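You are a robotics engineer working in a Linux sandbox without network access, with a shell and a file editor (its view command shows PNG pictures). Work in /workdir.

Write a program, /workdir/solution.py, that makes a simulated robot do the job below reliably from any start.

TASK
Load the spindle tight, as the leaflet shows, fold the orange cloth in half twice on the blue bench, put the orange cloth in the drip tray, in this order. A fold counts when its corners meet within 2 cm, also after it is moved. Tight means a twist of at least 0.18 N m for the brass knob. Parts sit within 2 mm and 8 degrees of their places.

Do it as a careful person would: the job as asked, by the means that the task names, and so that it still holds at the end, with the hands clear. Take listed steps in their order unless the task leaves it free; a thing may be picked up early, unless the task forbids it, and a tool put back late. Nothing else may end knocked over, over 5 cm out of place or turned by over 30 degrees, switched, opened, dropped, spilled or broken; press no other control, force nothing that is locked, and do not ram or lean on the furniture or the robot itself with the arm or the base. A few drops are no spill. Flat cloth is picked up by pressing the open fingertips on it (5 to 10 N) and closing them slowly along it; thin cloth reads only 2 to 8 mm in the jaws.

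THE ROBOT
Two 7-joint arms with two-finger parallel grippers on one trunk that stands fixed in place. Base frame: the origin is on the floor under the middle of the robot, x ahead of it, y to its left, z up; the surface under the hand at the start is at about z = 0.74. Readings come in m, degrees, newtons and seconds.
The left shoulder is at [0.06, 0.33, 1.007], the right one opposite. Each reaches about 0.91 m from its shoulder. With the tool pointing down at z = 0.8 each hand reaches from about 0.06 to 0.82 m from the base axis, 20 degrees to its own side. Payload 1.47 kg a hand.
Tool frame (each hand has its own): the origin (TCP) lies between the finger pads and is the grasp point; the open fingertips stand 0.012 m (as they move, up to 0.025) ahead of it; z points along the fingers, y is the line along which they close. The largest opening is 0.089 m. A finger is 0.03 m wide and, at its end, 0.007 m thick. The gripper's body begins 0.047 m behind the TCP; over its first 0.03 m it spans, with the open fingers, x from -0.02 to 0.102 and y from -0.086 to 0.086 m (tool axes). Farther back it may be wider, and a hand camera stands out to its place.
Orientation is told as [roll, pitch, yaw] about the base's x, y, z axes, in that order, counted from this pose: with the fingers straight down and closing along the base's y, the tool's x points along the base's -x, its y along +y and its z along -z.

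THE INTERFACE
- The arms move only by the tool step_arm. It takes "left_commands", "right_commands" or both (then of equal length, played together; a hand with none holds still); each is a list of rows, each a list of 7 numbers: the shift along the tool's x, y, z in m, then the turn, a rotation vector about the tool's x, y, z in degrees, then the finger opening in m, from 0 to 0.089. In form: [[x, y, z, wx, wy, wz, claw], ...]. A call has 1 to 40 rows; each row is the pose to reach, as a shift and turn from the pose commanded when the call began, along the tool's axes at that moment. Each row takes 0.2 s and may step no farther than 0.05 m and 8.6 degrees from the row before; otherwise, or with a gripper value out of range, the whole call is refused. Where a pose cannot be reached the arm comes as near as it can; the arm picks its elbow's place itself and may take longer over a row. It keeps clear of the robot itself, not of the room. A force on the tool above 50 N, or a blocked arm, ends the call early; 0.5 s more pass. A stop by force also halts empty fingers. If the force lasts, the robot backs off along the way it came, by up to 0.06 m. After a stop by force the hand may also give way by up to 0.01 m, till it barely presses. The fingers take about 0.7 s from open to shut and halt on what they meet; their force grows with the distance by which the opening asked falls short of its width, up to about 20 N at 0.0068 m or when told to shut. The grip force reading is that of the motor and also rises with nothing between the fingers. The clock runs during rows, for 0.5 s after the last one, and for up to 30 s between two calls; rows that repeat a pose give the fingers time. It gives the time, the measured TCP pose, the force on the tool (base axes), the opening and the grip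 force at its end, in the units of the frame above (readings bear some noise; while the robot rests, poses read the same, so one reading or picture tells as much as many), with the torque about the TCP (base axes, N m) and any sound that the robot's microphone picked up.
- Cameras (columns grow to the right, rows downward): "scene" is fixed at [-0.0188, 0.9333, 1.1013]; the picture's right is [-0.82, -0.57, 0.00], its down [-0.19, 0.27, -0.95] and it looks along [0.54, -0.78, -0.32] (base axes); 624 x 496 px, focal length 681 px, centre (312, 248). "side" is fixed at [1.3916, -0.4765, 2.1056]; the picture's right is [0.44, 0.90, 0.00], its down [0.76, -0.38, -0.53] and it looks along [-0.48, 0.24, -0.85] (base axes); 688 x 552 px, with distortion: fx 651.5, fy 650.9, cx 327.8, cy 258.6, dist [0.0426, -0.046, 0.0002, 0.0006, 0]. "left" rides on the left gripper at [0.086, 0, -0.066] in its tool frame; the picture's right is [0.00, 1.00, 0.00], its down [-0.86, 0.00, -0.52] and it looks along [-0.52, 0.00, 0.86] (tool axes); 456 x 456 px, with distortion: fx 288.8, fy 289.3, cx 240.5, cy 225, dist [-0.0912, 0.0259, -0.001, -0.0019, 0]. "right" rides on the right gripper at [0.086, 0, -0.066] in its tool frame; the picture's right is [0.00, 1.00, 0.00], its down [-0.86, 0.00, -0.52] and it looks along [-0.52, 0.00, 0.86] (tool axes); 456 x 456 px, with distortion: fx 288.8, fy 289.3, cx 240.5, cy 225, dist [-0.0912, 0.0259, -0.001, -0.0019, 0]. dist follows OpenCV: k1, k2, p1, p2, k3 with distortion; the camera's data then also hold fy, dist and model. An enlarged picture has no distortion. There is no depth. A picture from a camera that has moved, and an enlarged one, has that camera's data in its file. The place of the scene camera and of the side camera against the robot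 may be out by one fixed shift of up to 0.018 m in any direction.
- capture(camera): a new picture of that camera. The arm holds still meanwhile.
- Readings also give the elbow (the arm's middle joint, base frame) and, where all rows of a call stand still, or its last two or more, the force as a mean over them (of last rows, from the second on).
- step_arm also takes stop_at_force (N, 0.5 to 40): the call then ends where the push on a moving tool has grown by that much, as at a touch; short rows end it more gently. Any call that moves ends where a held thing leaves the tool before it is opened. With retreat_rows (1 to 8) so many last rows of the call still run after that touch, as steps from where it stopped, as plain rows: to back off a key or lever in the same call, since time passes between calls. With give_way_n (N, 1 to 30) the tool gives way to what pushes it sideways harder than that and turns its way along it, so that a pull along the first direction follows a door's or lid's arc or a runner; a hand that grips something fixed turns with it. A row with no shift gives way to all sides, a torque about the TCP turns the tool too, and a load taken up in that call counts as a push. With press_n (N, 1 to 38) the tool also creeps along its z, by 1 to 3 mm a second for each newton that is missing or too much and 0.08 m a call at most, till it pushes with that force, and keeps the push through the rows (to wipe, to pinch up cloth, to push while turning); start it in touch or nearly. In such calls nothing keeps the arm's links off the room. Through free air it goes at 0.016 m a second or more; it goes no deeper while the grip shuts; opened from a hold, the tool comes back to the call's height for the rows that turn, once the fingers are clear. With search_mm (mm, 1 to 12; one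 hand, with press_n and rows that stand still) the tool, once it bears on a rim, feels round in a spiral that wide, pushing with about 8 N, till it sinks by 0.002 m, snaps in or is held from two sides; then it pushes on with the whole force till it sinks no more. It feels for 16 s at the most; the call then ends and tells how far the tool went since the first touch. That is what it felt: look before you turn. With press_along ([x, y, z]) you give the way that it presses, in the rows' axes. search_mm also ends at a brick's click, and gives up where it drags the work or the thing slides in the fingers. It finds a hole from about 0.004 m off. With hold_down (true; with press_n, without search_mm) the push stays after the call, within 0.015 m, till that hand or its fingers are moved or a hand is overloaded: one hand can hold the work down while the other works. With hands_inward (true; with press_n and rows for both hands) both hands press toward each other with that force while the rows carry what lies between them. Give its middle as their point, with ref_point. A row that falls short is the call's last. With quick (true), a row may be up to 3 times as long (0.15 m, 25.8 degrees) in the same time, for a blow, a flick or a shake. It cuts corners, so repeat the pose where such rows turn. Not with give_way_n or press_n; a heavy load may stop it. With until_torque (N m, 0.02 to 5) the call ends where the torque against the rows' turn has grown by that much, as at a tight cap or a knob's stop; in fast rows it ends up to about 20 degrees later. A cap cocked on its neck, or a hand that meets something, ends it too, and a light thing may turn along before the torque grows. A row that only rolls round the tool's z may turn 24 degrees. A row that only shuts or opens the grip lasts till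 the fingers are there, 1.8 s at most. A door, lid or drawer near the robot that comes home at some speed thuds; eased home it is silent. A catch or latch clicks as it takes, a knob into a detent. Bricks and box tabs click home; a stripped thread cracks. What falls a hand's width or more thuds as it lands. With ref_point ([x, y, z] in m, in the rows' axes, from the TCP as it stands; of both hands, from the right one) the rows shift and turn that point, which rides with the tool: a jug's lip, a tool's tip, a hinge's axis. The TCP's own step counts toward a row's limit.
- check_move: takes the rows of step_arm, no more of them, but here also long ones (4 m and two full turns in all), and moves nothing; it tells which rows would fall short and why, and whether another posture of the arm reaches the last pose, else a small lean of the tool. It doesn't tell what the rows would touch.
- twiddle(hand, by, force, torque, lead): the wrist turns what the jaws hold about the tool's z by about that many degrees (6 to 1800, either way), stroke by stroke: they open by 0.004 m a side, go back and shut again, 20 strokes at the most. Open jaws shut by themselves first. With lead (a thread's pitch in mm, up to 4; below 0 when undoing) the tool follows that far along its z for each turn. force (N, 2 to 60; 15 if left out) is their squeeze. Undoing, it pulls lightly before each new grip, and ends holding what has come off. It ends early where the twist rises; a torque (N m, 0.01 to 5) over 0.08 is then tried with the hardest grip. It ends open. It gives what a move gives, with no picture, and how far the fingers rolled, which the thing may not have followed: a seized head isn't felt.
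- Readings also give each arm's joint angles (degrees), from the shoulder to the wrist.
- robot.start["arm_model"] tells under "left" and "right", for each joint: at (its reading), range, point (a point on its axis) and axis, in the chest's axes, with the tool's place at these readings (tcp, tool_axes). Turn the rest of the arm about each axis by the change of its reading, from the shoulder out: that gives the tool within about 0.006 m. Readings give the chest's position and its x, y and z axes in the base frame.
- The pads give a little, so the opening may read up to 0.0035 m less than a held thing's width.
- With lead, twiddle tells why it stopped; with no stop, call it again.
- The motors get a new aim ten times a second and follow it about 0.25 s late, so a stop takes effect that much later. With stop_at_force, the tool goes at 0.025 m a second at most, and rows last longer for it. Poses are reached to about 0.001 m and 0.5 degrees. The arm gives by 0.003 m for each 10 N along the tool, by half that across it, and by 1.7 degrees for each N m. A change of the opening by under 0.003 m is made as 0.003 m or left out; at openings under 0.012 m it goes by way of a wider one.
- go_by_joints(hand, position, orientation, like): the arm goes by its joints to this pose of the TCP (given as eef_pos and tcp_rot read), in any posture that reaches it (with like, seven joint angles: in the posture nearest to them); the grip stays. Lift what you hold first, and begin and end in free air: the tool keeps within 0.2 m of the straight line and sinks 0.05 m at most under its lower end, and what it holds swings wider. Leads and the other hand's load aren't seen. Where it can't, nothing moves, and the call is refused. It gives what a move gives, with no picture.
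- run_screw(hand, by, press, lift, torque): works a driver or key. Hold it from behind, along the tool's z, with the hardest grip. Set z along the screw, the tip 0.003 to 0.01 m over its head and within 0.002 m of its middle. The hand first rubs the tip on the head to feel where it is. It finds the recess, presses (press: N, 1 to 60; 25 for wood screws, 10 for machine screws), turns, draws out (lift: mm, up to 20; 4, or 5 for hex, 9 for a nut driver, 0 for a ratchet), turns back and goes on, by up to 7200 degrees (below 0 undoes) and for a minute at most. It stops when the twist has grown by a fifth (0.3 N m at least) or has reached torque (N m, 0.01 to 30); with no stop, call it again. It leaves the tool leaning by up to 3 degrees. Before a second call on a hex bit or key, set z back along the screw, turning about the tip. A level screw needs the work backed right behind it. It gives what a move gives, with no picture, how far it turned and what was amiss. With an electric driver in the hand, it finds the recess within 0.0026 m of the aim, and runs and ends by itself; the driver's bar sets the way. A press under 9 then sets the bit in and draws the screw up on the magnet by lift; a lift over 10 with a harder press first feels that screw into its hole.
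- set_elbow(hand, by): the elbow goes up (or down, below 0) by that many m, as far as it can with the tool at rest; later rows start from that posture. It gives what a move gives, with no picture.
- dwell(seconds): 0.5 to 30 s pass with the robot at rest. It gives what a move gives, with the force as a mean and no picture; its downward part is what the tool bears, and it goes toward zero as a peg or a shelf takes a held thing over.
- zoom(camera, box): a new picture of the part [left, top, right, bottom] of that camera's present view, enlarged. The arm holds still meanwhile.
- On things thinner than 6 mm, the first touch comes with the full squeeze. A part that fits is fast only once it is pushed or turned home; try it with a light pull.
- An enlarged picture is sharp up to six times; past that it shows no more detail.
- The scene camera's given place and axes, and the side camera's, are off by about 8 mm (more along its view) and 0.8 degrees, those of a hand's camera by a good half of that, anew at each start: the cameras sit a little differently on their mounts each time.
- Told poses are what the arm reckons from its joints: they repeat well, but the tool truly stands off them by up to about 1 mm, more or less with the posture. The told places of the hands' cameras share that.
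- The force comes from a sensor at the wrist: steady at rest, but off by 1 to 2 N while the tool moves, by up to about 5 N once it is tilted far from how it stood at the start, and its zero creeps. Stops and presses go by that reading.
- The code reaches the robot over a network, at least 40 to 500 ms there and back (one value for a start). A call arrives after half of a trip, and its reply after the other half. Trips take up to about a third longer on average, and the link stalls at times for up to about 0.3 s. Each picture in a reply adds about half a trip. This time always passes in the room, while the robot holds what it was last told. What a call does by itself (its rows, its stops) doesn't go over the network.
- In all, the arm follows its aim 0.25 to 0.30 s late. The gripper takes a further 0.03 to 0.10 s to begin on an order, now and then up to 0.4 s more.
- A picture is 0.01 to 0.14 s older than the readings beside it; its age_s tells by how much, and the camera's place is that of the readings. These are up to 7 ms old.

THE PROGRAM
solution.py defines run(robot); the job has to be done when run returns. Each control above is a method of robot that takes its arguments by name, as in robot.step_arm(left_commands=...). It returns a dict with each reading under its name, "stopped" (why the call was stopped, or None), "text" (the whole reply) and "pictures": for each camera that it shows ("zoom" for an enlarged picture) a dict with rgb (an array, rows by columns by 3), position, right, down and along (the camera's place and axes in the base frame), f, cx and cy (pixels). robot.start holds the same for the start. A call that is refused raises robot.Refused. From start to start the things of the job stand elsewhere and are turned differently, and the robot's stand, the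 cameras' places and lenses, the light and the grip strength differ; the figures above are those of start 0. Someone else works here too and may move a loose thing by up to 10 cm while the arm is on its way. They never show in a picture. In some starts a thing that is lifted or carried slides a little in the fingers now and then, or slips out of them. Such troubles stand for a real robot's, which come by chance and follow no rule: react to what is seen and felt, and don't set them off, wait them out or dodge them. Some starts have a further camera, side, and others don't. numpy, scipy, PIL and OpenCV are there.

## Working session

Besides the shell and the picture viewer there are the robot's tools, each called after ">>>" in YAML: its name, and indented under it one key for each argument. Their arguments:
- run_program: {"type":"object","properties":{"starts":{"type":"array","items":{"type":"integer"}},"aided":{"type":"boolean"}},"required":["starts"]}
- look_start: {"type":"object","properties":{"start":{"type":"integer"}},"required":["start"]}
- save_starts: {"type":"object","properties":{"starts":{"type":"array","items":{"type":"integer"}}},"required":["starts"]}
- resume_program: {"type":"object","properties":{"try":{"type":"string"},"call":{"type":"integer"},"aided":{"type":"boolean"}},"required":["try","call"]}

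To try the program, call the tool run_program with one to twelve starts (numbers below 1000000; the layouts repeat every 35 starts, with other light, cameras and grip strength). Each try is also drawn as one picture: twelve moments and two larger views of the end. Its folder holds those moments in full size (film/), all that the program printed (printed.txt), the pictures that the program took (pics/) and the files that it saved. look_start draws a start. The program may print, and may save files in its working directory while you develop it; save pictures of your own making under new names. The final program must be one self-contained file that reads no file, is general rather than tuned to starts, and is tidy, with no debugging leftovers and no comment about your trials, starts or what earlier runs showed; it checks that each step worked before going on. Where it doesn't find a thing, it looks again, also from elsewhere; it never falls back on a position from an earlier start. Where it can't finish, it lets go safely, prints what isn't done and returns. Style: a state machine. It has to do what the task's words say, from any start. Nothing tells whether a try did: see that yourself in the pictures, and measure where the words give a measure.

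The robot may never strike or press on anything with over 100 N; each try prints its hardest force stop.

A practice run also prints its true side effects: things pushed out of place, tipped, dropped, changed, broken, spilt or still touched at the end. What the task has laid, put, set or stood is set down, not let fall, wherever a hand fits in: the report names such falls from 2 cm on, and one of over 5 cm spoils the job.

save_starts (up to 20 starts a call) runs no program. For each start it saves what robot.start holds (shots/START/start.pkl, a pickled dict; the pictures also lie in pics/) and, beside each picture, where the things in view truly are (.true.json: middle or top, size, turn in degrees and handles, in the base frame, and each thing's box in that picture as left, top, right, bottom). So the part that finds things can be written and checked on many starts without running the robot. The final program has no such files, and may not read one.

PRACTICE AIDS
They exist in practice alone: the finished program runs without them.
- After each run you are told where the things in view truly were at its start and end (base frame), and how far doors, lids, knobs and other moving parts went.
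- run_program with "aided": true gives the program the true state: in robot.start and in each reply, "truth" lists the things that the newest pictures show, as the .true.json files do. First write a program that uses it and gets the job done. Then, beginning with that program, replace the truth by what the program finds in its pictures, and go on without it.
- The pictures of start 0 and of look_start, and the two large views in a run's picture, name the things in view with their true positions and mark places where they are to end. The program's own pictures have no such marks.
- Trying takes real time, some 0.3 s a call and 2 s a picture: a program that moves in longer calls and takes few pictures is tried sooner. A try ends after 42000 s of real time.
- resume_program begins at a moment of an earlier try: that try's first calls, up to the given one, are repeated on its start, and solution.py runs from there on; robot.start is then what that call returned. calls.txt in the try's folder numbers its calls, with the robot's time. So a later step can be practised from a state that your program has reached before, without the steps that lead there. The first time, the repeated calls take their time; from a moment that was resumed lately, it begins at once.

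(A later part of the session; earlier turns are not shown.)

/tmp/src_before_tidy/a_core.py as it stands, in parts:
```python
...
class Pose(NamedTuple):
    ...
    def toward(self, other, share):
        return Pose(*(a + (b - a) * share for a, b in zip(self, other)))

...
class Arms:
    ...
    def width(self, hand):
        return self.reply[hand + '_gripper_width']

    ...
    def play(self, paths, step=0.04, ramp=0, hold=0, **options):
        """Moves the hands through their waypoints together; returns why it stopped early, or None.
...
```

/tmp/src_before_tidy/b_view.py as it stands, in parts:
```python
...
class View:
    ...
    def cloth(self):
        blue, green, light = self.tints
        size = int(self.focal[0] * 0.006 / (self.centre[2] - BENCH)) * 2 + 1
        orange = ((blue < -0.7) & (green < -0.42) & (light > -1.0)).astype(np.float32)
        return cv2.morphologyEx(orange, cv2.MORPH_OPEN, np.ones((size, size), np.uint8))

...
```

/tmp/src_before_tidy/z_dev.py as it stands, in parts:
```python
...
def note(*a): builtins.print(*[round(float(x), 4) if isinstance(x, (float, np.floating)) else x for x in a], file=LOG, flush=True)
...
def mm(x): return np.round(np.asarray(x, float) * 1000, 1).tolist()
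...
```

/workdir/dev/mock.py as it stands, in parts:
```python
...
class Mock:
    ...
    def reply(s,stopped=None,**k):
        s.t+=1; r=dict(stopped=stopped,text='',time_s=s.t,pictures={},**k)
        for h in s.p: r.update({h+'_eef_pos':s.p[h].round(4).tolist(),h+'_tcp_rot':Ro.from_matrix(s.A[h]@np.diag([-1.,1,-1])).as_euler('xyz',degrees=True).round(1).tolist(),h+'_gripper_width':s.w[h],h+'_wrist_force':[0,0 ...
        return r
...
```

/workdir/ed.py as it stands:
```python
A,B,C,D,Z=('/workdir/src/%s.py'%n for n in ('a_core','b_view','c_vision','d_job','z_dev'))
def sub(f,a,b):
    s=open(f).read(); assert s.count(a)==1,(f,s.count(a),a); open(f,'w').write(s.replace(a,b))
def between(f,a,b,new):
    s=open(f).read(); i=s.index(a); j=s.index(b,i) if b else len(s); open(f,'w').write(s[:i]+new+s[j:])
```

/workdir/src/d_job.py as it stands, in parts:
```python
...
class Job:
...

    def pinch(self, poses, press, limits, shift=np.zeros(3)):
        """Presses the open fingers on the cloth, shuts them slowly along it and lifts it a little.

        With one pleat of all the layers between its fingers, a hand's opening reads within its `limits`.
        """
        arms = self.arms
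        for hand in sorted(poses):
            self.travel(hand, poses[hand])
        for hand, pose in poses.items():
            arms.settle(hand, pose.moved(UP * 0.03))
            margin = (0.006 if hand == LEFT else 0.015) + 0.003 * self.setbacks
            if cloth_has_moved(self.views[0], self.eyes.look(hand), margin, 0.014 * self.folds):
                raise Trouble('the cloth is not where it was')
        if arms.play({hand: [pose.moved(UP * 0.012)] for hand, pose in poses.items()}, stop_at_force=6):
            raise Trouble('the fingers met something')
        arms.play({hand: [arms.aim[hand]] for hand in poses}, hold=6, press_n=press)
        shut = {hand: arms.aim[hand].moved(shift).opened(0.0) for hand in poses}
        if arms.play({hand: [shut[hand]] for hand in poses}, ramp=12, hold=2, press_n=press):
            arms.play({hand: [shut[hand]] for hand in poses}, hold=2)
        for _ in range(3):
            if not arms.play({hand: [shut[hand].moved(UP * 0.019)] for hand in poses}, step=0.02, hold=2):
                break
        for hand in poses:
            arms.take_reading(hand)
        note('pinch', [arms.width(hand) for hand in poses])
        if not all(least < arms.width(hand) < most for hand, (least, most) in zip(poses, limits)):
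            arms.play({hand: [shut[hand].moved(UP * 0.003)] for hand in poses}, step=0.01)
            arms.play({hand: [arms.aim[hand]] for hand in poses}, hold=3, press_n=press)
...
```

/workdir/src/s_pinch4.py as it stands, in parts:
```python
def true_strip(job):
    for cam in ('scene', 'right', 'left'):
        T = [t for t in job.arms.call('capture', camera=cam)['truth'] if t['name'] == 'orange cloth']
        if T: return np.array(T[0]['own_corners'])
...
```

```bash
cd /workdir && cat src/s_pinch4.py src/s_spec.py src/s_dur.py src/s_res.py src/z_dev.py; cat lv; cat lf; cat ls1; ls runs | tail -30
```

```text
def true_strip(job):
    for cam in ('scene', 'right', 'left'):
        T = [t for t in job.arms.call('capture', camera=cam)['truth'] if t['name'] == 'orange cloth']
        if T: return np.array(T[0]['own_corners'])
def START(job):
    arms = job.arms; job.wake(); job.tight = True; job.loaded = 7; G = globals()
    C = np.array([t for t in arms.robot.start['truth'] if t['name'] == 'orange cloth'][0]['own_corners'])
    yaw = (heading(C[2] + C[3] - C[0] - C[1]) + 45) % 90 - 45
    job.cloth = c = Cloth(at(C.mean(0), BENCH), yaw, 0.298, 0.294); k0 = int(arms.robot.start['pictures']['left']['rgb'].sum())
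    def across(view, p, yaw):
        m = (C[0] + C[3]) / 2 if (p - c.middle) @ c.left > 0 else (C[1] + C[2]) / 2
        return p + c.ahead * ((m - p) @ c.ahead + 0.0015), 0.295
    G['cloth_has_moved'] = lambda *a: False; G['cloth_across'] = across; job.eyes.look = lambda h: None; job.views = [None]
    job.fold_once(); order = np.random.default_rng(k0).permutation(len(VARIANTS_)); C = true_strip(job)
    for k, which in enumerate(order):
        V = dict(press=9, ramp=12, wn=0.04, wf=0.04, lean=0.0, inset=0.015, first=0.0); V.update(eval(f'dict({VARIANTS_[which]})'))
        yaw = heading(C[0] + C[3] - C[1] - C[2]) - 90; ahead, left = direction(yaw), direction(yaw + 90)
        edge = at(C.mean(0), BENCH) + ahead * 0.0052 + left * 0.0; near, far = LEFT, RIGHT
        P = {near: arms.wound(near, Pose.tips(edge - ahead * 0.147, yaw, 18.0, V['wn'])), far: arms.wound(far, Pose.tips(edge - ahead * V['inset'], yaw + 180, V['lean'], V['wf']))}
        if k == 0:
            for h in sorted(P): job.travel(h, P[h])
        for h in P: arms.settle(h, P[h].moved(UP * 0.025))
        def close(H):
            arms.play({h: [P[h].moved(UP * 0.012)] for h in H}, stop_at_force=6)
            arms.play({h: [arms.aim[h]] for h in H}, hold=6, press_n=V['press'])
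            shut = {h: arms.aim[h].opened(0.0) for h in H}
            if arms.play({h: [shut[h]] for h in H}, ramp=V['ramp'], hold=2, press_n=V['press']): arms.play({h: [shut[h]] for h in H}, hold=2)
            return shut
        if V['first']:
            shut = close([near]); arms.move(near, shut[near].moved(UP * V['first']), step=0.01, hold=2); shut.update(close([far]))
        else: shut = close(list(P))
        for _ in range(3):
            if not arms.play({h: [shut[h].moved(UP * 0.019)] for h in P}, step=0.02, hold=2): break
        for h in P: arms.take_reading(h)
        W = [arms.width(h) for h in P]; D = true_strip(job)
        arms.play({h: [shut[h].moved(UP * 0.003)] for h in P}, step=0.01)
        arms.play({h: [arms.aim[h]] for h in P}, hold=3, press_n=V['press'])
        arms.play({h: [arms.aim[h].opened(P[h].width)] for h in P}, ramp=8, hold=2, press_n=V['press'])
        for h in P: arms.take_reading(h)
        arms.play({h: [arms.aim[h].moved(UP * 0.03)] for h in P}, hold=1)
        span = lambda X: [round(1000 * (X[0] - X[1]) @ left), round(1000 * (X[3] - X[2]) @ left)]
        E = true_strip(job)
        note('V', repr((int(which), k, mm(W), span(C), span(D), span(E), round(500 * (C[0] + C[1] - C[2] - C[3]) @ ahead, 1).item()))); C = E
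SPEC_ = 'press=16,inset=0.028'
def START(job):
    arms = job.arms; fix, sp, mid = RES_[min(RES_, key=lambda t: abs(t - arms.reply['time_s']))]
    job.travel(LEFT, job.park(LEFT)); h = RIGHT
    P = arms.wound(h, Pose.tips(at(mid, BENCH) + [0, -0.05, 0], 180, 0.0, 0.04)); job.travel(h, P)
    for name, dx, dz, dw in (('plain', 0, 0, 0), ('x.1', 0.0001, 0, 0), ('x.3', 0.0003, 0, 0), ('x.6', 0.0006, 0, 0), ('x1.1', 0.0011, 0, 0), ('w.3', 0, 0, 0.3), ('w.6', 0, 0, 0.6), ('z.6', 0, 0.0006, 0), ('plain', 0, 0, 0)):
        arms.go(h, P.moved(UP * 0.012)); arms.play({h: [arms.aim[h]]}, hold=6, press_n=9); t = arms.reply['time_s']
        rows = [[dx * (k % 2), 0, dz * (k % 2), 0, 0, dw * (k % 2), max(0, 0.04 * (1 - k / 12))] for k in range(1, 13)] + [[0] * 7] * 2
        r = arms.call('step_arm', right_commands=rows, press_n=9); note('D', name, round(r['time_s'] - t, 1), arms.width(h), r['right_grip_force'], r['stopped'])
        arms.aim[h] = arms.aim[h].opened(0.0)._replace(point=arms.point(h))
        arms.play({h: [arms.aim[h].opened(0.04)]}, ramp=2, hold=1, press_n=9); arms.take_reading(h)
    note(r['text'][-600:])
RES_ = {512.1: ([0.0020452798980297453, -0.0008190182266248631, -0.003646197177365956, -0.001901761198927784, -0.001824533348332919, -0.003316486480035086], [0.5259125943809737, 0.36140894466171086], [0.448, -0.143]), 602.9: ([0.0018692146050593031, -0.0034624639468855854, 0.006973327146539051, -0.002850316773488152, 0.0025028096012620926, -0.004461282608949278], [0.5014338398032026, 0.16274849538068345], [0.469, -0.072]), 558.0: ([-0.004536011814079712, -0.0027118856500763138, 0.0014284608166269706, -0.0004746782958127504, 0.003485430545748044, -0.003338802969755826], [0.5664145424139156, 0.09814336648523216], [0.469, -0.12]), 632.4: ([-0.0037144147438051686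, 0.00444207682020856, -0.0006473672947987164, 3.435842884777867e-05, 0.0034033661242585628, -0.003384552886050968], [0.6014483390904953, 0.11015588995903793], [0.468, -0.148]), 498.4: ([0.0010331834612212073, 1.481738699267078e-05, 0.003619940544709726, -0.006807048966251487, -0.002611444126673381, -0.000819593981147411], [0.5603196837824539, 0.1308014581957395], [0.4677447107568127, -0.1370633596383322]), 857.0: ([-0.0020975041298000405, 0.00496549040218526, 0.004587229017178932, 0.0015483498990437907, -0.009141988892283891, -0.010748228733980526], [0.5636075945783994, 0.21552995990485707], [0.457639447805496, -0.12630308172251764]), 595.1: ([0.002842282102603619, 0.0026734344338746117, 0.0071271484501693756, 0.0017561927678475435, 0.003141635447474811, 0.0010525128056904935], [0.5381367574414455, 0.35179765902779175], [0.4621366541315514, -0.07454691524306031])}
def START(job):
    arms = job.arms; fix, sp, mid = RES_[min(RES_, key=lambda t: abs(t - arms.reply['time_s']))]
    arms.robot.start['pictures'] = dict(arms.robot.capture(camera=LEFT)['pictures'], **arms.robot.capture(camera=RIGHT)['pictures'])
    job.tight = job.calibrated = True; job.loaded = 7; job.folds = 0; job.eyes.fix[LEFT] = np.array(fix); job.spindle = Thing(DISC, sp); job.cloth = Cloth(at(mid, BENCH), 0.0, 0.15, 0.3)
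    job.wake = job.inspect_cloth; job.run()


import pickle, traceback, builtins
np.set_printoptions(precision=4, suppress=True, linewidth=200)
LOG = open('dbg.txt', 'w'); TRACE = open('trace.txt', 'w'); PICS = []; STATE = {}
NAMES = {'dipping spindle': DISC, 'white spacer': SPACER, 'large stator': LARGE, 'medium stator': MEDIUM, 'small stator': SMALL, 'brass knob': KNOB}
def note(*a): builtins.print(*[round(float(x), 4) if isinstance(x, (float, np.floating)) else x for x in a], file=LOG, flush=True)
def print(*a): note('PRINT', *a)
def mm(x): return np.round(np.asarray(x, float) * 1000, 1).tolist()
def tag(view, name, **k):
    view.picture['log'].update(tag=name, **k); T = view.picture.get('truth') or []
    if name == 'cloth' and k['cloth']:
        c = Cloth(*k['cloth']); s = f'cloth {np.round(c.middle[:2], 3)} yaw {c.yaw:.0f} size {mm([c.length, c.width])}'
        for t in T:
            if t['name'] == 'orange cloth':
                C = (np.array(t['own_corners']) - c.middle) @ np.array([c.ahead, c.left]).T; D = np.linalg.norm(np.array(t['own_corners'])[:, None] - np.array(t['own_corners']), axis=2)
                s += f' own {np.round(C * 1000).astype(int).tolist()} near {np.sort(D, 1)[:, 1].max() * 1000:.0f} far {D.max() * 1000:.0f}'
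        note(s)
    if k.get('tray'):
        for t in T:
            if t['name'] == 'drip tray' and 'centre' in t: note('tray', np.round(k['tray'][0][:2], 3), k['tray'][1], 'err', mm((k['tray'][0] - t['centre'])[:2]), round((k['tray'][1] - t['yaw'] + 45) % 90 - 45))
class Spy:
    def __init__(s, robot): s.r = robot; s.start = robot.start; s.Refused = robot.Refused; s.n = 0; s.last = robot.start
    def __getattr__(s, name):
        def call(**k):
            try: r = getattr(s.r, name)(**k)
            except s.Refused as e: note('REFUSED', name, str(e)[:300]); raise
            s.n += 1
            if 'left_eef_pos' in r:
                s.last = r
                for h in ('left', 'right'):
                    if h + '_commands' in k or k.get('hand') == h: builtins.print(s.n, r['time_s'], name, h[0], len(k.get(h + '_commands', [])), {a: b for a, b in k.items() if a in ('press_n', 'stop_at_force', 'search_mm')} or '', r[h + '_eef_pos'], r[h + '_tcp_rot'], r[h + '_wrist_force'], r[h + '_gripper_width'], r[h + '_grip_force'], [round(x) for x in r[h + '_joint angles']], (r['stopped'] or '')[:40], file=TRACE, flush=True)
            if r.get('stopped') and 'as much as was asked' not in r['stopped'] and name != 'twiddle': note('  !', s.n, r['stopped'][:120])
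            if name == 'twiddle': note('  twiddle', k['by'], k['torque'], r.get('fingers rolled'), (r['stopped'] or '')[-28:], round(r['left_joint angles'][6]))
            for x in r['text'].split('\n'):
                if x.startswith('sound') or 'heard' in x or 'microphone' in x: note('  sound', s.n, x[:100])
            if 'search_mm' in k: note('  search', s.n, [x for x in r['text'].split('\n') if not x.startswith(('left_', 'right_', 'time_s', 'chest')) and 'joints allow' not in x])
            if name in ('capture', 'zoom'):
                p = r['pictures'][k['camera'] if name == 'capture' else 'zoom']; p['truth'] = r.get('truth')
                e = dict(n=s.n, cam=k['camera'], kind_of=name, box=k.get('box'), state=STATE.get('state'), fix=STATE['job'].eyes.fix[k['camera']].copy() if k['camera'] in (LEFT, RIGHT) else None, pic={a: b for a, b in p.items() if a not in ('rgb', 'truth')}, png=cv2.imencode('.png', p['rgb'])[1], truth=r.get('truth'),
                         read={a: b for a, b in s.last.items() if a.startswith(('left', 'right'))}); PICS.append(e); p['log'] = e
            return r
        return call
def nearest(T, kind, place): return min((t for t in T or [] if NAMES.get(t['name']) is kind), key=lambda t: np.linalg.norm((t['centre'] - place)[:2]), default=None)
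def traced(f):
    def g(self):
        STATE['state'] = f.__name__; note(f'[{self.arms.robot.n}]', f.__name__, self.arms.reply['time_s']); r = f(self)
        if f.__name__ == 'calibrate': x = self.eyes.fix[LEFT]; note('fix', mm(x[:3]), np.round(np.degrees(x[3:]), 2))
        if f.__name__ == 'survey':
            T = [t for v in self.views for t in v.picture['truth'] or []]; E = [(th, nearest(T, th.kind, th.place)) for th in self.loose + [self.spindle]]
            note('seen', len(self.views), 'views', len(self.loose), 'missing', [k.name for k in self.missing()], 'maxerr', max([round(1000 * np.linalg.norm((th.place - t['centre'])[:2])) for th, t in E if t] + [0]), [(th.kind.name, np.round(th.place[:2], 3), np.round(th.axis, 2), t and t['tilt']) for th, t in E if not th.stands or t and 10 < t['tilt'] < 170] or '')
        return r
    g.__name__ = f.__name__; return g
for _n in ('wake recover give_up survey calibrate fetch put_down feel_stack thread hold_base start_knob screw_down inspect_cloth fold_once fold_again stow inspect_tray spread').split():
    if hasattr(Job, _n): setattr(Job, _n, traced(getattr(Job, _n)))
_spot, _identify, _slide = Job.spot, identify, Job.slide_down_shaft
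def spot(self, thing, reach=0.012):
    guess = thing.place.copy(); n = len(PICS)
    try: return _spot(self, thing, reach)
    finally:
        e = PICS[-1]; e.update(tag='locate', kind=thing.kind.name, guess=guess, found=thing.place.copy(), axis=thing.axis); t = nearest(e['truth'], thing.kind, guess)
        if t and self.calibrated:
            err = (thing.place - t['centre'])[:2]; STATE.setdefault('errs', []).append(np.linalg.norm(err))
            if np.linalg.norm(err) > 0.002: note('  spot err', e['n'], thing.kind.name, mm(err))
        if self.held and e['truth']:
            t = min((t for t in e['truth'] if NAMES.get(t['name']) is self.held.kind and t['centre'][2] > 0.85), key=lambda t: np.linalg.norm(t['centre'] - self.foot()), default=None)
            if t:
                err = np.array(t['centre']) - UP * self.held.kind.height / 2 - self.foot()
                if np.linalg.norm(err) > 0.0025 or t['tilt'] > 2: note('  held err', mm(err), t['tilt'])
Job.spot = spot
def identify(view, guess):
    r = _identify(view, guess); view.picture['log'].update(tag='identify', guess=guess, kind=r and r.kind.name); return r
def slide(self):
    _slide(self); STATE.setdefault('seats', []).append(self.foot()[2] - self.stack_top)
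Job.slide_down_shaft = slide
def run(robot):
    spy = Spy(robot); job = STATE['job'] = Job(spy)
    try: (START(job) if 'START' in globals() else job.run())
    except Exception:
        note('\n'.join(x for x in traceback.format_exc().split('\n') if x.strip(' ~^'))[-400:])
    note('seats', mm(STATE.get('seats', [])), 'spot errs', mm(np.percentile(STATE.get('errs', [0]), [50, 100])), 'time', job.arms.reply['time_s'], 'pics', len(PICS))
    pickle.dump(PICS, open('log.pkl', 'wb'))
#!/usr/bin/env python3
import sys,glob,re,numpy as np
R=[]
for f in sorted(glob.glob(f'/workdir/runs/{sys.argv[1]}*/dbg.txt')):
    V=eval(re.search(r'VARIANTS_ = (.*)',open(f.replace('dbg.txt','solution.py')).read())[1]); T=open(f).read()
    r=[eval(l[2:]) for l in T.split('\n') if l.startswith('V ')]; R+=r
    print(f.split('/')[3][9:],r[0][6] if r else T[-200:],' '.join(f"{'ABCDEFGHIJKL'[x[0]]}{x[2][1]}/{(x[3][1]-x[4][1])-(x[3][0]-x[4][0])}" for x in r), r[-1][5] if r else '')
for i,v in enumerate(V):
    r=[x for x in R if x[0]==i]; s=np.array([(x[3][1]-x[4][1])-(x[3][0]-x[4][0]) for x in r]); d=np.array([(x[3][1]-x[5][1])-(x[3][0]-x[5][0]) for x in r])
    print('ABCDEFGHIJKL'[i],v,'slip',sorted(s.tolist()),'mean %.1f'%s.mean(),'left over %.1f'%d.mean())
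#!/bin/bash
# lf RUN...: second fold and stow
for r in "$@"; do for d in /workdir/runs/${r}_*; do echo "${d##*/} $(awk '/fold_again/{f=1} f&&/^pinch/{printf "%s ",$0} f&&/^cloth/{sub(/.*own/,"");if($NF<200)printf "%s ",$0} f&&/PRINT/&&!/loaded tight and|all the layers/{printf "%s ",substr($0,7,50)} /rror/{print}' $d/dbg.txt | sed 's/pinch //g; s/0\.00/./g; s/near [0-9]* //g; s/, /,/g; s/\],\[/ /g; s/\[\[/(/g; s/\]\]/)/g')"; done; done
#!/bin/bash
# ls1 RUN: troubles only
for d in /workdir/runs/$1_*; do echo "${d##*start}: $(grep 'PRINT\|REFUSED\|rror\|held err' $d/dbg.txt | grep -v 'all the layers' | sed 's/PRINT //; s/The spindle is loaded.*/OK/; s/stopped in row [0-9]* (left hand): the held thing left the tool.*/slip/; s/; the commanded.*//; s/is not where it was/moved/' | cut -c1-90 | tr '\n' ';')"; done
063_start129
063_start132
063_start135
063_start138
064_start114
065_start105
066_start138
067_start114
068_start114
069_start114
070_start114
071_start114
072_start138
073_start138
074_start138
075_start200
075_start201
075_start202
075_start203
075_start204
075_start205
075_start206
075_start207
075_start209
075_start211
075_start212
075_start214
076_start138
077_start114
078_start138
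```

```bash
cd /workdir && cp src/d_job.py var/d_job_v1.py && cp src/a_core.py var/a_core_v1.py && cat ed.py && python3 - <<'E'
from ed import *
sub(D,'''    def pinch(self, poses, press, limits, shift=np.zeros(3)):''','''    def rub(self, goals, press):
        """Slides the pressed fingers along the cloth. The hands rock a little, for an even pace."""
        paths = {hand: [self.arms.aim[hand].toward(goal, row / 12)._replace(yaw=goal.yaw + 0.4 * (row % 2))
                        for row in range(1, 13)] for hand, goal in goals.items()}
        if self.arms.play(paths, hold=2, press_n=press):
            self.arms.play({hand: [goal] for hand, goal in goals.items()}, hold=2)

    def pinch(self, poses, press, limits, shift=np.zeros(3)):''')
sub(D,'''        if arms.play({hand: [shut[hand]] for hand in poses}, ramp=12, hold=2, press_n=press):
            arms.play({hand: [shut[hand]] for hand in poses}, hold=2)
''','''        self.rub(shut, press)
''')
s=open('src/s_pinch4.py').read()
s=s.replace("first=0.0)","first=0.0, rub=1)").replace("            if arms.play({h: [shut[h]] for h in H}, ramp","            t = arms.reply['time_s']\n            if V['rub']: job.rub(shut, V['press'])\n            elif arms.play({h: [shut[h]] for h in H}, ramp").replace("            return shut","            note('T', round(arms.reply['time_s'] - t, 1), mm([arms.width(h) for h in H])); return shut")
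s=s.replace("C = true_strip(job)\n    for k","C = true_strip(job); note('C', mm(C - C.mean(0)))\n    for k")
open('src/s_pinch4.py','w').write(s)
open('src/s_spec.py','w').write("VARIANTS_ = ['rub=0', 'rub=1', 'press=15', 'press=15,inset=0.024']\n")
E
./bld a_core b_view c_vision d_job z_dev s_spec s_pinch4; cat src/s_pinch4.py | sed -n 14,34p | cut -c1-170
```

```text
    job.fold_once(); order = np.random.default_rng(k0).permutation(len(VARIANTS_)); C = true_strip(job)
    for k, which in enumerate(order):
        V = dict(press=9, ramp=12, wn=0.04, wf=0.04, lean=0.0, inset=0.015, first=0.0); V.update(eval(f'dict({VARIANTS_[which]})'))
        yaw = heading(C[0] + C[3] - C[1] - C[2]) - 90; ahead, left = direction(yaw), direction(yaw + 90)
        edge = at(C.mean(0), BENCH) + ahead * 0.0052 + left * 0.0; near, far = LEFT, RIGHT
        P = {near: arms.wound(near, Pose.tips(edge - ahead * 0.147, yaw, 18.0, V['wn'])), far: arms.wound(far, Pose.tips(edge - ahead * V['inset'], yaw + 180, V['lean'], 
        if k == 0:
            for h in sorted(P): job.travel(h, P[h])
        for h in P: arms.settle(h, P[h].moved(UP * 0.025))
        def close(H):
            arms.play({h: [P[h].moved(UP * 0.012)] for h in H}, stop_at_force=6)
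            arms.play({h: [arms.aim[h]] for h in H}, hold=6, press_n=V['press'])
            shut = {h: arms.aim[h].opened(0.0) for h in H}
            if arms.play({h: [shut[h]] for h in H}, ramp=V['ramp'], hold=2, press_n=V['press']): arms.play({h: [shut[h]] for h in H}, hold=2)
            return shut
        if V['first']:
            shut = close([near]); arms.move(near, shut[near].moved(UP * V['first']), step=0.01, hold=2); shut.update(close([far]))
        else: shut = close(list(P))
        for _ in range(3):
            if not arms.play({h: [shut[h].moved(UP * 0.019)] for h in P}, step=0.02, hold=2): break
        for h in P: arms.take_reading(h)cp: cannot stat 'var/d_job_v1.py': Not a directory
```

```bash
cd /workdir && mkdir -p keep && cp -r src keep/src_v1 && cp /tmp/final_v1.py keep/ && python3 - <<'E'
from ed import *
sub(D,'''    def pinch(self, poses, press, limits, shift=np.zeros(3)):''','''    def rub(self, goals, press):
        """Slides the pressed fingers along the cloth. The hands rock a little, for an even pace."""
        paths = {hand: [self.arms.aim[hand].toward(goal, row / 12)._replace(yaw=goal.yaw + 0.4 * (row % 2))
                        for row in range(1, 13)] for hand, goal in goals.items()}
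        if self.arms.play(paths, hold=2, press_n=press):
            self.arms.play({hand: [goal] for hand, goal in goals.items()}, hold=2)

    def pinch(self, poses, press, limits, shift=np.zeros(3)):''')
sub(D,'''        if arms.play({hand: [shut[hand]] for hand in poses}, ramp=12, hold=2, press_n=press):
            arms.play({hand: [shut[hand]] for hand in poses}, hold=2)
''','''        self.rub(shut, press)
''')
s=open('src/s_pinch4.py').read()
s=s.replace("first=0.0)","first=0.0, rub=1)").replace("            if arms.play({h: [shut[h]] for h in H}, ramp","            t = arms.reply['time_s']\n            if V['rub']: job.rub(shut, V['press'])\n            elif arms.play({h: [shut[h]] for h in H}, ramp").replace("            return shut","            note('T', round(arms.reply['time_s'] - t, 1), mm([arms.width(h) for h in H])); return shut")
s=s.replace("C = true_strip(job)\n    for k","C = true_strip(job); note('C', mm(C - C.mean(0)))\n    for k")
open('src/s_pinch4.py','w').write(s)
open('src/s_spec.py','w').write("VARIANTS_ = ['rub=0', 'rub=1', 'press=15', 'press=15,inset=0.024']\n")
E
./bld a_core b_view c_vision d_job z_dev s_spec s_pinch4; grep -n "rub" solution.py | cut -c1-120
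```

```text
1317:    def rub(self, goals, press):
1341:        self.rub(shut, press)
1554:VARIANTS_ = ['rub=0', 'rub=1', 'press=15', 'press=15,inset=0.024']
1570:        V = dict(press=9, ramp=12, wn=0.04, wf=0.04, lean=0.0, inset=0.015, first=0.0, rub=1); V.update(eval(f'dict
1582:            if V['rub']: job.rub(shut, V['press'])
```

>>> run_program:
  starts: [138,129,114,111,52,12,53,83,11,84,61,1]
  aided: true

```text
start 138: the program ran to its end; ended at 161 s after 76 calls; force stops 0; side effects: none; picture: runs/079_start138/film.png
truly, at the start (base frame, m): dipping spindle middle [0.535, 0.353, 0.795], turned 107.0 degrees; white spacer middle [0.4, 0.38, 0.747], turned 149.0 degrees; large stator middle [0.541, 0.251, 0.75], turned 124.0 degrees; white spacer middle [0.259, 0.32, 0.747], turned -22.0 degrees; medium stator middle [0.312, 0.308, 0.748], turned -92.0 degrees; white spacer middle [0.563, 0.179, 0.747], turned -107.0 degrees; small stator middle [0.31, 0.148, 0.747], turned 67.0 degrees; brass knob middle [0.372, 0.29, 0.751], turned 34.0 degrees; orange cloth middle [0.443, -0.077, 0.741], its own corners [[0.295, 0.068, 0.741], [0.293, -0.22, 0.741], [0.591, -0.222, 0.741], [0.59, 0.061, 0.741]], 98% lying open; blue bench top [0.55, -0.05, 0.74], turned -90.0 degrees; drip tray top [0.387, -0.427, 0.744], turned -94.0 degrees; leaflet middle [0.731, 0.254, 0.873], turned -93.0 degrees; drip tray middle [0.387, -0.427, 0.75], turned -94.0 degrees
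truly, at the end (base frame, m): dipping spindle middle [0.535, 0.353, 0.795], turned 107.0 degrees; white spacer middle [0.4, 0.38, 0.747], turned 149.0 degrees; large stator middle [0.541, 0.251, 0.75], turned 124.0 degrees; white spacer middle [0.259, 0.32, 0.747], turned -22.0 degrees; medium stator middle [0.312, 0.308, 0.748], turned -92.0 degrees; white spacer middle [0.563, 0.179, 0.747], turned -107.0 degrees; small stator middle [0.31, 0.148, 0.747], turned 67.0 degrees; brass knob middle [0.372, 0.29, 0.751], turned 34.0 degrees; orange cloth middle [0.496, -0.081, 0.744], its own corners [[0.553, 0.048, 0.741], [0.587, -0.187, 0.741], [0.588, -0.186, 0.742], [0.552, 0.043, 0.743]], 44% lying open; blue bench top [0.55, -0.05, 0.74], turned -90.0 degrees; drip tray top [0.387, -0.427, 0.744], turned -94.0 degrees; drip tray middle [0.387, -0.427, 0.75], turned -94.0 degrees; leaflet middle [0.731, 0.254, 0.873], turned -93.0 degrees

start 129: the program ran to its end; ended at 167 s after 77 calls; force stops 0; side effects: none; picture: runs/079_start129/film.png
truly, at the start (base frame, m): dipping spindle middle [0.473, 0.109, 0.795], turned -118.0 degrees; white spacer middle [0.291, 0.091, 0.747], turned -8.0 degrees; large stator middle [0.664, 0.128, 0.75], turned -68.0 degrees; white spacer middle [0.317, 0.217, 0.747], turned -147.0 degrees; medium stator middle [0.448, 0.332, 0.748], turned -47.0 degrees; white spacer middle [0.345, 0.254, 0.747], turned -73.0 degrees; small stator middle [0.379, 0.08, 0.747], turned 151.0 degrees; brass knob middle [0.514, 0.189, 0.751], turned -75.0 degrees; orange cloth middle [0.464, -0.135, 0.741], its own corners [[0.326, 0.02, 0.741], [0.306, -0.268, 0.741], [0.603, -0.29, 0.741], [0.619, -0.006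, 0.741]], 100% lying open; blue bench top [0.6, -0.1, 0.74], turned -90.0 degrees; drip tray top [0.523, -0.498, 0.744], turned -100.0 degrees
truly, at the end (base frame, m): dipping spindle middle [0.473, 0.109, 0.795], turned -118.0 degrees; white spacer middle [0.291, 0.091, 0.747], turned -8.0 degrees; large stator middle [0.664, 0.128, 0.75], turned -68.0 degrees; white spacer middle [0.317, 0.217, 0.747], turned -147.0 degrees; medium stator middle [0.448, 0.332, 0.748], turned -47.0 degrees; white spacer middle [0.345, 0.254, 0.747], turned -73.0 degrees; small stator middle [0.379, 0.08, 0.747], turned 151.0 degrees; brass knob middle [0.514, 0.189, 0.751], turned -75.0 degrees; orange cloth middle [0.489, -0.138, 0.746], its own corners [[0.547, -0.01, 0.741], [0.563, -0.254, 0.741], [0.564, -0.253, 0.742], [0.545, -0.015, 0.743]], 43% lying open; blue bench top [0.6, -0.1, 0.74], turned -90.0 degrees; drip tray top [0.523, -0.498, 0.744], turned -100.0 degrees; drip tray middle [0.523, -0.498, 0.75], turned -100.0 degrees; leaflet middle [0.828, 0.178, 0.873], turned -90.0 degrees

start 114: the program ran to its end; ended at 167 s after 76 calls; force stops 0; side effects: none; picture: runs/079_start114/film.png
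truly, at the start (base frame, m): dipping spindle middle [0.57, 0.218, 0.795], turned 51.0 degrees; white spacer middle [0.45, 0.308, 0.747], turned -107.0 degrees; large stator middle [0.606, 0.063, 0.75], turned 178.0 degrees; white spacer middle [0.272, 0.135, 0.747], turned 5.0 degrees; medium stator middle [0.525, 0.111, 0.748], turned -61.0 degrees; white spacer middle [0.394, 0.151, 0.747], turned -33.0 degrees; small stator middle [0.293, 0.409, 0.747], turned -172.0 degrees; brass knob middle [0.436, 0.223, 0.751], turned -91.0 degrees; orange cloth middle [0.445, -0.127, 0.741], its own corners [[0.322, 0.04, 0.741], [0.275, -0.245, 0.741], [0.568, -0.294, 0.741], [0.612, -0.014, 0.741]], 100% lying open; blue bench top [0.55, -0.1, 0.74], turned -90.0 degrees; drip tray top [0.415, -0.487, 0.744], turned -55.0 degrees; leaflet middle [0.756, 0.149, 0.873], turned -93.0 degrees; drip tray middle [0.415, -0.487, 0.75], turned -55.0 degrees
truly, at the end (base frame, m): dipping spindle middle [0.57, 0.218, 0.795], turned 51.0 degrees; white spacer middle [0.45, 0.308, 0.747], turned -107.0 degrees; large stator middle [0.606, 0.063, 0.75], turned 178.0 degrees; white spacer middle [0.272, 0.135, 0.747], turned 5.0 degrees; medium stator middle [0.525, 0.111, 0.748], turned -61.0 degrees; white spacer middle [0.394, 0.151, 0.747], turned -33.0 degrees; small stator middle [0.293, 0.409, 0.747], turned -172.0 degrees; brass knob middle [0.436, 0.223, 0.751], turned -91.0 degrees; orange cloth middle [0.489, -0.135, 0.743], its own corners [[0.56, 0.001, 0.741], [0.554, -0.275, 0.741], [0.559, -0.268, 0.742], [0.559, -0.006, 0.743]], 47% lying open; blue bench top [0.55, -0.1, 0.74], turned -90.0 degrees; drip tray top [0.415, -0.487, 0.744], turned -55.0 degrees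; drip tray middle [0.415, -0.487, 0.75], turned -55.0 degrees; leaflet middle [0.756, 0.149, 0.873], turned -93.0 degrees

start 111: the program ran to its end; ended at 152 s after 76 calls; force stops 0; side effects: none; picture: runs/079_start111/film.png
truly, at the start (base frame, m): dipping spindle middle [0.567, 0.241, 0.795], turned -108.0 degrees; white spacer middle [0.503, 0.314, 0.747], turned -100.0 degrees; large stator middle [0.381, 0.224, 0.75], turned 113.0 degrees; white spacer middle [0.552, 0.125, 0.747], turned 135.0 degrees; medium stator middle [0.252, 0.237, 0.748], turned 24.0 degrees; white spacer middle [0.386, 0.381, 0.747], turned 119.0 degrees; small stator middle [0.315, 0.12, 0.747], turned -103.0 degrees; brass knob middle [0.238, 0.103, 0.751], turned -131.0 degrees; orange cloth middle [0.42, -0.07, 0.741], its own corners [[0.285, 0.088, 0.741], [0.259, -0.2, 0.741], [0.555, -0.227, 0.741], [0.578, 0.056, 0.741]], 100% lying open; blue bench top [0.55, -0.05, 0.74], turned -90.0 degrees; drip tray top [0.507, -0.365, 0.744], turned -86.0 degrees; leaflet middle [0.754, 0.255, 0.873], turned -97.0 degrees; drip tray middle [0.507, -0.365, 0.75], turned -86.0 degrees
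truly, at the end (base frame, m): dipping spindle middle [0.567, 0.241, 0.795], turned -108.0 degrees; white spacer middle [0.503, 0.314, 0.747], turned -100.0 degrees; large stator middle [0.381, 0.224, 0.75], turned 113.0 degrees; white spacer middle [0.552, 0.125, 0.747], turned 135.0 degrees; medium stator middle [0.252, 0.237, 0.748], turned 24.0 degrees; white spacer middle [0.386, 0.381, 0.747], turned 119.0 degrees; small stator middle [0.315, 0.12, 0.747], turned -103.0 degrees; brass knob middle [0.238, 0.103, 0.751], turned -131.0 degrees; orange cloth middle [0.46, -0.075, 0.743], its own corners [[0.504, 0.071, 0.741], [0.538, -0.209, 0.741], [0.546, -0.197, 0.742], [0.503, 0.066, 0.743]], 46% lying open; blue bench top [0.55, -0.05, 0.74], turned -90.0 degrees; drip tray top [0.507, -0.365, 0.744], turned -86.0 degrees; drip tray middle [0.507, -0.365, 0.75], turned -86.0 degrees; leaflet middle [0.754, 0.255, 0.873], turned -97.0 degrees

start 52: the program ran to its end; ended at 132 s after 76 calls; force stops 0; side effects: none; picture: runs/079_start52/film.png
truly, at the start (base frame, m): dipping spindle middle [0.519, 0.294, 0.795], turned -88.0 degrees; white spacer middle [0.462, 0.075, 0.747], turned -61.0 degrees; large stator middle [0.433, 0.187, 0.75], turned 111.0 degrees; white spacer middle [0.454, 0.12, 0.747], turned -148.0 degrees; medium stator middle [0.579, 0.168, 0.748], turned 136.0 degrees; white spacer middle [0.569, 0.079, 0.747], turned 19.0 degrees; small stator middle [0.368, 0.433, 0.747], turned -110.0 degrees; brass knob middle [0.64, 0.362, 0.751], turned 78.0 degrees; orange cloth middle [0.551, -0.1, 0.741], its own corners [[0.393, 0.035, 0.741], [0.412, -0.254, 0.741], [0.709, -0.234, 0.741], [0.688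, 0.049, 0.741]], 100% lying open; blue bench top [0.65, -0.1, 0.74], turned -90.0 degrees; drip tray top [0.479, -0.386, 0.744], turned -85.0 degrees; drip tray middle [0.479, -0.386, 0.75], turned -85.0 degrees
truly, at the end (base frame, m): dipping spindle middle [0.519, 0.294, 0.795], turned -88.0 degrees; white spacer middle [0.462, 0.075, 0.747], turned -61.0 degrees; large stator middle [0.433, 0.187, 0.75], turned 111.0 degrees; white spacer middle [0.454, 0.12, 0.747], turned -148.0 degrees; medium stator middle [0.579, 0.168, 0.748], turned 136.0 degrees; white spacer middle [0.569, 0.079, 0.747], turned 19.0 degrees; small stator middle [0.368, 0.433, 0.747], turned -110.0 degrees; brass knob middle [0.64, 0.362, 0.751], turned 78.0 degrees; orange cloth middle [0.497, -0.107, 0.744], its own corners [[0.54, 0.032, 0.741], [0.586, -0.219, 0.741], [0.587, -0.218, 0.742], [0.539, 0.027, 0.743]], 44% lying open; blue bench top [0.65, -0.1, 0.74], turned -90.0 degrees; drip tray top [0.479, -0.386, 0.744], turned -85.0 degrees; drip tray middle [0.479, -0.386, 0.75], turned -85.0 degrees; leaflet middle [0.841, 0.126, 0.873], turned -83.0 degrees

start 12: the program ran to its end; ended at 140 s after 77 calls; force stops 0; side effects: none; picture: runs/079_start12/film.png
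truly, at the start (base frame, m): dipping spindle middle [0.573, 0.119, 0.795], turned -86.0 degrees; white spacer middle [0.47, 0.13, 0.747], turned 95.0 degrees; large stator middle [0.391, 0.093, 0.75], turned -129.0 degrees; white spacer middle [0.559, 0.225, 0.747], turned -155.0 degrees; medium stator middle [0.49, 0.323, 0.748], turned 53.0 degrees; white spacer middle [0.505, 0.167, 0.747], turned -25.0 degrees; small stator middle [0.449, 0.215, 0.747], turned 164.0 degrees; brass knob middle [0.338, 0.381, 0.751], turned 173.0 degrees; orange cloth middle [0.485, -0.119, 0.741], its own corners [[0.353, 0.041, 0.741], [0.321, -0.246, 0.741], [0.617, -0.279, 0.741], [0.646, 0.003, 0.741]], 100% lying open; blue bench top [0.6, -0.1, 0.74], turned -90.0 degrees; drip tray top [0.527, -0.396, 0.744], turned -89.0 degrees; leaflet middle [0.773, 0.238, 0.873], turned -98.0 degrees
truly, at the end (base frame, m): dipping spindle middle [0.573, 0.119, 0.795], turned -86.0 degrees; white spacer middle [0.47, 0.13, 0.747], turned 95.0 degrees; large stator middle [0.391, 0.093, 0.75], turned -129.0 degrees; white spacer middle [0.559, 0.225, 0.747], turned -155.0 degrees; medium stator middle [0.49, 0.323, 0.748], turned 53.0 degrees; white spacer middle [0.505, 0.167, 0.747], turned -25.0 degrees; small stator middle [0.449, 0.215, 0.747], turned 164.0 degrees; brass knob middle [0.338, 0.381, 0.751], turned 173.0 degrees; orange cloth middle [0.486, -0.118, 0.743], its own corners [[0.535, 0.027, 0.741], [0.571, -0.245, 0.741], [0.572, -0.243, 0.742], [0.534, 0.022, 0.743]], 47% lying open; blue bench top [0.6, -0.1, 0.74], turned -90.0 degrees; drip tray top [0.527, -0.396, 0.744], turned -89.0 degrees; drip tray middle [0.527, -0.396, 0.75], turned -89.0 degrees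; leaflet middle [0.773, 0.238, 0.873], turned -98.0 degrees

start 53: the program ran to its end; ended at 174 s after 77 calls; force stops 0; side effects: none; picture: runs/079_start53/film.png
truly, at the start (base frame, m): dipping spindle middle [0.496, 0.229, 0.795], turned 59.0 degrees; white spacer middle [0.349, 0.231, 0.747], turned -87.0 degrees; large stator middle [0.433, 0.122, 0.75], turned -112.0 degrees; white spacer middle [0.351, 0.068, 0.747], turned 97.0 degrees; medium stator middle [0.545, 0.413, 0.748], turned -78.0 degrees; white spacer middle [0.648, 0.271, 0.747], turned -43.0 degrees; small stator middle [0.544, 0.072, 0.747], turned -79.0 degrees; brass knob middle [0.365, 0.288, 0.751], turned -142.0 degrees; orange cloth middle [0.481, -0.127, 0.741], its own corners [[0.371, 0.049, 0.741], [0.302, -0.232, 0.741], [0.591, -0.303, 0.741], [0.656, -0.027, 0.741]], 100% lying open; blue bench top [0.6, -0.1, 0.74], turned -90.0 degrees; drip tray top [0.492, -0.442, 0.744], turned -74.0 degrees
truly, at the end (base frame, m): dipping spindle middle [0.496, 0.229, 0.795], turned 59.0 degrees; white spacer middle [0.349, 0.231, 0.747], turned -87.0 degrees; large stator middle [0.433, 0.122, 0.75], turned -112.0 degrees; white spacer middle [0.351, 0.068, 0.747], turned 97.0 degrees; medium stator middle [0.545, 0.413, 0.748], turned -78.0 degrees; white spacer middle [0.648, 0.271, 0.747], turned -43.0 degrees; small stator middle [0.544, 0.072, 0.747], turned -79.0 degrees; brass knob middle [0.365, 0.288, 0.751], turned -142.0 degrees; orange cloth middle [0.488, -0.133, 0.745], its own corners [[0.569, -0.019, 0.741], [0.546, -0.258, 0.741], [0.546, -0.258, 0.743], [0.567, -0.023, 0.743]], 42% lying open; blue bench top [0.6, -0.1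, 0.74], turned -90.0 degrees; drip tray top [0.492, -0.442, 0.744], turned -74.0 degrees; drip tray middle [0.492, -0.442, 0.75], turned -74.0 degrees; leaflet middle [0.81, 0.126, 0.873], turned -91.0 degrees

start 83: the program ran to its end; ended at 160 s after 74 calls; force stops 0; side effects: none; picture: runs/079_start83/film.png
truly, at the start (base frame, m): dipping spindle middle [0.447, 0.276, 0.795], turned 151.0 degrees; white spacer middle [0.467, 0.374, 0.747], turned -138.0 degrees; large stator middle [0.618, 0.401, 0.75], turned -42.0 degrees; white spacer middle [0.349, 0.121, 0.747], turned -111.0 degrees; medium stator middle [0.41, 0.485, 0.748], turned 115.0 degrees; white spacer middle [0.63, 0.31, 0.747], turned 86.0 degrees; small stator middle [0.372, 0.392, 0.747], turned 37.0 degrees; brass knob middle [0.614, 0.508, 0.751], turned -74.0 degrees; orange cloth middle [0.549, 0.045, 0.741], its own corners [[0.439, 0.221, 0.741], [0.37, -0.06, 0.741], [0.66, -0.131, 0.741], [0.724, 0.146, 0.741]], 100% lying open; blue bench top [0.65, 0.05, 0.74], turned -90.0 degrees; drip tray top [0.55, -0.312, 0.744], turned -82.0 degrees; drip tray middle [0.55, -0.312, 0.75], turned -82.0 degrees
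truly, at the end (base frame, m): dipping spindle middle [0.447, 0.276, 0.795], turned 151.0 degrees; white spacer middle [0.467, 0.374, 0.747], turned -138.0 degrees; large stator middle [0.618, 0.401, 0.75], turned -42.0 degrees; white spacer middle [0.349, 0.121, 0.747], turned -111.0 degrees; medium stator middle [0.41, 0.485, 0.748], turned 115.0 degrees; white spacer middle [0.63, 0.31, 0.747], turned 86.0 degrees; small stator middle [0.372, 0.392, 0.747], turned 37.0 degrees; brass knob middle [0.614, 0.508, 0.751], turned -74.0 degrees; orange cloth middle [0.485, 0.07, 0.743], its own corners [[0.566, 0.2, 0.741], [0.542, -0.07, 0.741], [0.542, -0.069, 0.743], [0.564, 0.195, 0.743]], 47% lying open; blue bench top [0.65, 0.05, 0.74], turned -90.0 degrees; drip tray top [0.55, -0.312, 0.744], turned -82.0 degrees; drip tray middle [0.55, -0.312, 0.75], turned -82.0 degrees; leaflet middle [0.855, 0.346, 0.873], turned -97.0 degrees

start 11: the program ran to its end; ended at 150 s after 76 calls; force stops 0; side effects: none; picture: runs/079_start11/film.png
truly, at the start (base frame, m): dipping spindle middle [0.517, 0.212, 0.795], turned 124.0 degrees; white spacer middle [0.46, 0.307, 0.747], turned 82.0 degrees; large stator middle [0.31, 0.28, 0.75], turned 117.0 degrees; white spacer middle [0.359, 0.399, 0.747], turned 94.0 degrees; medium stator middle [0.395, 0.331, 0.748], turned -55.0 degrees; white spacer middle [0.454, 0.438, 0.747], turned -81.0 degrees; small stator middle [0.605, 0.322, 0.747], turned 100.0 degrees; brass knob middle [0.516, 0.327, 0.751], turned 42.0 degrees; orange cloth middle [0.496, -0.024, 0.741], its own corners [[0.36, 0.133, 0.741], [0.336, -0.155, 0.741], [0.632, -0.18, 0.741], [0.653, 0.103, 0.741]],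 100% lying open; blue bench top [0.6, 0.0, 0.74], turned -90.0 degrees; drip tray top [0.557, -0.386, 0.744], turned -60.0 degrees; leaflet middle [0.768, 0.267, 0.873], turned -89.0 degrees; drip tray middle [0.557, -0.386, 0.75], turned -60.0 degrees
truly, at the end (base frame, m): dipping spindle middle [0.517, 0.212, 0.795], turned 124.0 degrees; white spacer middle [0.46, 0.307, 0.747], turned 82.0 degrees; large stator middle [0.31, 0.28, 0.75], turned 117.0 degrees; white spacer middle [0.359, 0.399, 0.747], turned 94.0 degrees; medium stator middle [0.395, 0.331, 0.748], turned -55.0 degrees; white spacer middle [0.454, 0.438, 0.747], turned -81.0 degrees; small stator middle [0.605, 0.322, 0.747], turned 100.0 degrees; brass knob middle [0.516, 0.327, 0.751], turned 42.0 degrees; orange cloth middle [0.486, -0.022, 0.743], its own corners [[0.549, 0.117, 0.741], [0.574, -0.135, 0.741], [0.577, -0.143, 0.742], [0.547, 0.111, 0.743]], 48% lying open; blue bench top [0.6, 0.0, 0.74], turned -90.0 degrees; drip tray top [0.557, -0.386, 0.744], turned -60.0 degrees; leaflet middle [0.768, 0.267, 0.873], turned -89.0 degrees; drip tray middle [0.557, -0.386, 0.75], turned -60.0 degrees

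start 84: the program ran to its end; ended at 147 s after 75 calls; force stops 0; side effects: none; picture: runs/079_start84/film.png
truly, at the start (base frame, m): dipping spindle middle [0.687, 0.16, 0.795], turned 4.0 degrees; white spacer middle [0.594, 0.436, 0.747], turned 8.0 degrees; large stator middle [0.479, 0.262, 0.75], turned 66.0 degrees; white spacer middle [0.413, 0.431, 0.747], turned 104.0 degrees; medium stator middle [0.531, 0.488, 0.748], turned -76.0 degrees; white spacer middle [0.414, 0.18, 0.747], turned -118.0 degrees; small stator middle [0.515, 0.144, 0.747], turned -37.0 degrees; brass knob middle [0.6, 0.197, 0.751], turned 2.0 degrees; orange cloth middle [0.545, -0.091, 0.741], its own corners [[0.395, 0.052, 0.741], [0.398, -0.237, 0.741], [0.695, -0.234, 0.741], [0.69, 0.05, 0.741]], 100% lying open; blue bench top [0.65, -0.05, 0.74], turned -90.0 degrees; drip tray top [0.53, -0.412, 0.744], turned -91.0 degrees; drip tray middle [0.53, -0.412, 0.75], turned -91.0 degrees
truly, at the end (base frame, m): dipping spindle middle [0.687, 0.16, 0.795], turned 4.0 degrees; white spacer middle [0.594, 0.436, 0.747], turned 8.0 degrees; large stator middle [0.479, 0.262, 0.75], turned 66.0 degrees; white spacer middle [0.413, 0.431, 0.747], turned 104.0 degrees; medium stator middle [0.531, 0.488, 0.748], turned -76.0 degrees; white spacer middle [0.414, 0.18, 0.747], turned -118.0 degrees; small stator middle [0.515, 0.144, 0.747], turned -37.0 degrees; brass knob middle [0.6, 0.197, 0.751], turned 2.0 degrees; orange cloth middle [0.491, -0.089, 0.744], its own corners [[0.543, 0.048, 0.741], [0.581, -0.204, 0.741], [0.582, -0.204, 0.743], [0.541, 0.044, 0.743]], 46% lying open; blue bench top [0.65, -0.05, 0.74], turned -90.0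 degrees; drip tray top [0.53, -0.412, 0.744], turned -91.0 degrees; drip tray middle [0.53, -0.412, 0.75], turned -91.0 degrees; leaflet middle [0.872, 0.177, 0.873], turned -93.0 degrees

start 61: the program ran to its end; ended at 151 s after 76 calls; force stops 0; side effects: none; picture: runs/079_start61/film.png
truly, at the start (base frame, m): dipping spindle middle [0.593, 0.109, 0.795], turned -146.0 degrees; white spacer middle [0.559, 0.201, 0.747], turned 96.0 degrees; large stator middle [0.471, 0.25, 0.75], turned -134.0 degrees; white spacer middle [0.48, 0.145, 0.747], turned -62.0 degrees; medium stator middle [0.63, 0.276, 0.748], turned -77.0 degrees; white spacer middle [0.401, 0.242, 0.747], turned 39.0 degrees; small stator middle [0.402, 0.151, 0.747], turned 98.0 degrees; brass knob middle [0.351, 0.421, 0.751], turned -159.0 degrees; orange cloth middle [0.502, -0.145, 0.741], its own corners [[0.347, -0.007, 0.741], [0.36, -0.296, 0.741], [0.658, -0.282, 0.741], [0.641, 0.001, 0.741]], 100% lying open; blue bench top [0.6, -0.1, 0.74], turned -90.0 degrees; drip tray top [0.414, -0.419, 0.744], turned -97.0 degrees; drip tray middle [0.414, -0.419, 0.75], turned -97.0 degrees; leaflet middle [0.798, 0.203, 0.873], turned -84.0 degrees
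truly, at the end (base frame, m): dipping spindle middle [0.593, 0.109, 0.795], turned -146.0 degrees; white spacer middle [0.559, 0.201, 0.747], turned 96.0 degrees; large stator middle [0.471, 0.25, 0.75], turned -134.0 degrees; white spacer middle [0.48, 0.145, 0.747], turned -62.0 degrees; medium stator middle [0.63, 0.276, 0.748], turned -77.0 degrees; white spacer middle [0.401, 0.242, 0.747], turned 39.0 degrees; small stator middle [0.402, 0.151, 0.747], turned 98.0 degrees; brass knob middle [0.351, 0.421, 0.751], turned -159.0 degrees; orange cloth middle [0.49, -0.147, 0.743], its own corners [[0.526, 0.001, 0.741], [0.586, -0.263, 0.741], [0.587, -0.262, 0.742], [0.526, -0.005, 0.743]], 47% lying open; blue bench top [0.6, -0.1, 0.74], turned -90.0 degrees; drip tray top [0.414, -0.419, 0.744], turned -97.0 degrees; drip tray middle [0.414, -0.419, 0.75], turned -97.0 degrees; leaflet middle [0.798, 0.203, 0.873], turned -84.0 degrees

start 1: the program ran to its end; ended at 174 s after 76 calls; force stops 0; side effects: none; picture: runs/079_start1/film.png
truly, at the start (base frame, m): dipping spindle middle [0.522, 0.353, 0.795], turned 2.0 degrees; white spacer middle [0.336, 0.17, 0.747], turned -94.0 degrees; large stator middle [0.546, 0.117, 0.75], turned 91.0 degrees; white spacer middle [0.568, 0.232, 0.747], turned -135.0 degrees; medium stator middle [0.338, 0.302, 0.748], turned 107.0 degrees; white spacer middle [0.568, 0.186, 0.747], turned 140.0 degrees; small stator middle [0.482, 0.198, 0.747], turned -11.0 degrees; brass knob middle [0.38, 0.07, 0.751], turned -130.0 degrees; orange cloth middle [0.428, -0.146, 0.741], its own corners [[0.296, 0.014, 0.741], [0.265, -0.273, 0.741], [0.561, -0.305, 0.741], [0.588, -0.023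, 0.741]], 100% lying open; blue bench top [0.55, -0.1, 0.74], turned -90.0 degrees; drip tray top [0.444, -0.431, 0.744], turned -88.0 degrees; drip tray middle [0.444, -0.431, 0.75], turned -88.0 degrees
truly, at the end (base frame, m): dipping spindle middle [0.522, 0.353, 0.795], turned 2.0 degrees; white spacer middle [0.336, 0.17, 0.747], turned -94.0 degrees; large stator middle [0.546, 0.117, 0.75], turned 91.0 degrees; white spacer middle [0.568, 0.232, 0.747], turned -135.0 degrees; medium stator middle [0.338, 0.302, 0.748], turned 107.0 degrees; white spacer middle [0.568, 0.186, 0.747], turned 140.0 degrees; small stator middle [0.482, 0.198, 0.747], turned -11.0 degrees; brass knob middle [0.38, 0.07, 0.751], turned -130.0 degrees; orange cloth middle [0.476, -0.15, 0.743], its own corners [[0.536, -0.011, 0.741], [0.547, -0.28, 0.741], [0.548, -0.28, 0.743], [0.536, -0.018, 0.743]], 46% lying open; blue bench top [0.55, -0.1, 0.74], turned -90.0 degrees; drip tray middle [0.444, -0.431, 0.75], turned -88.0 degrees; leaflet middle [0.757, 0.189, 0.873], turned -96.0 degrees
```

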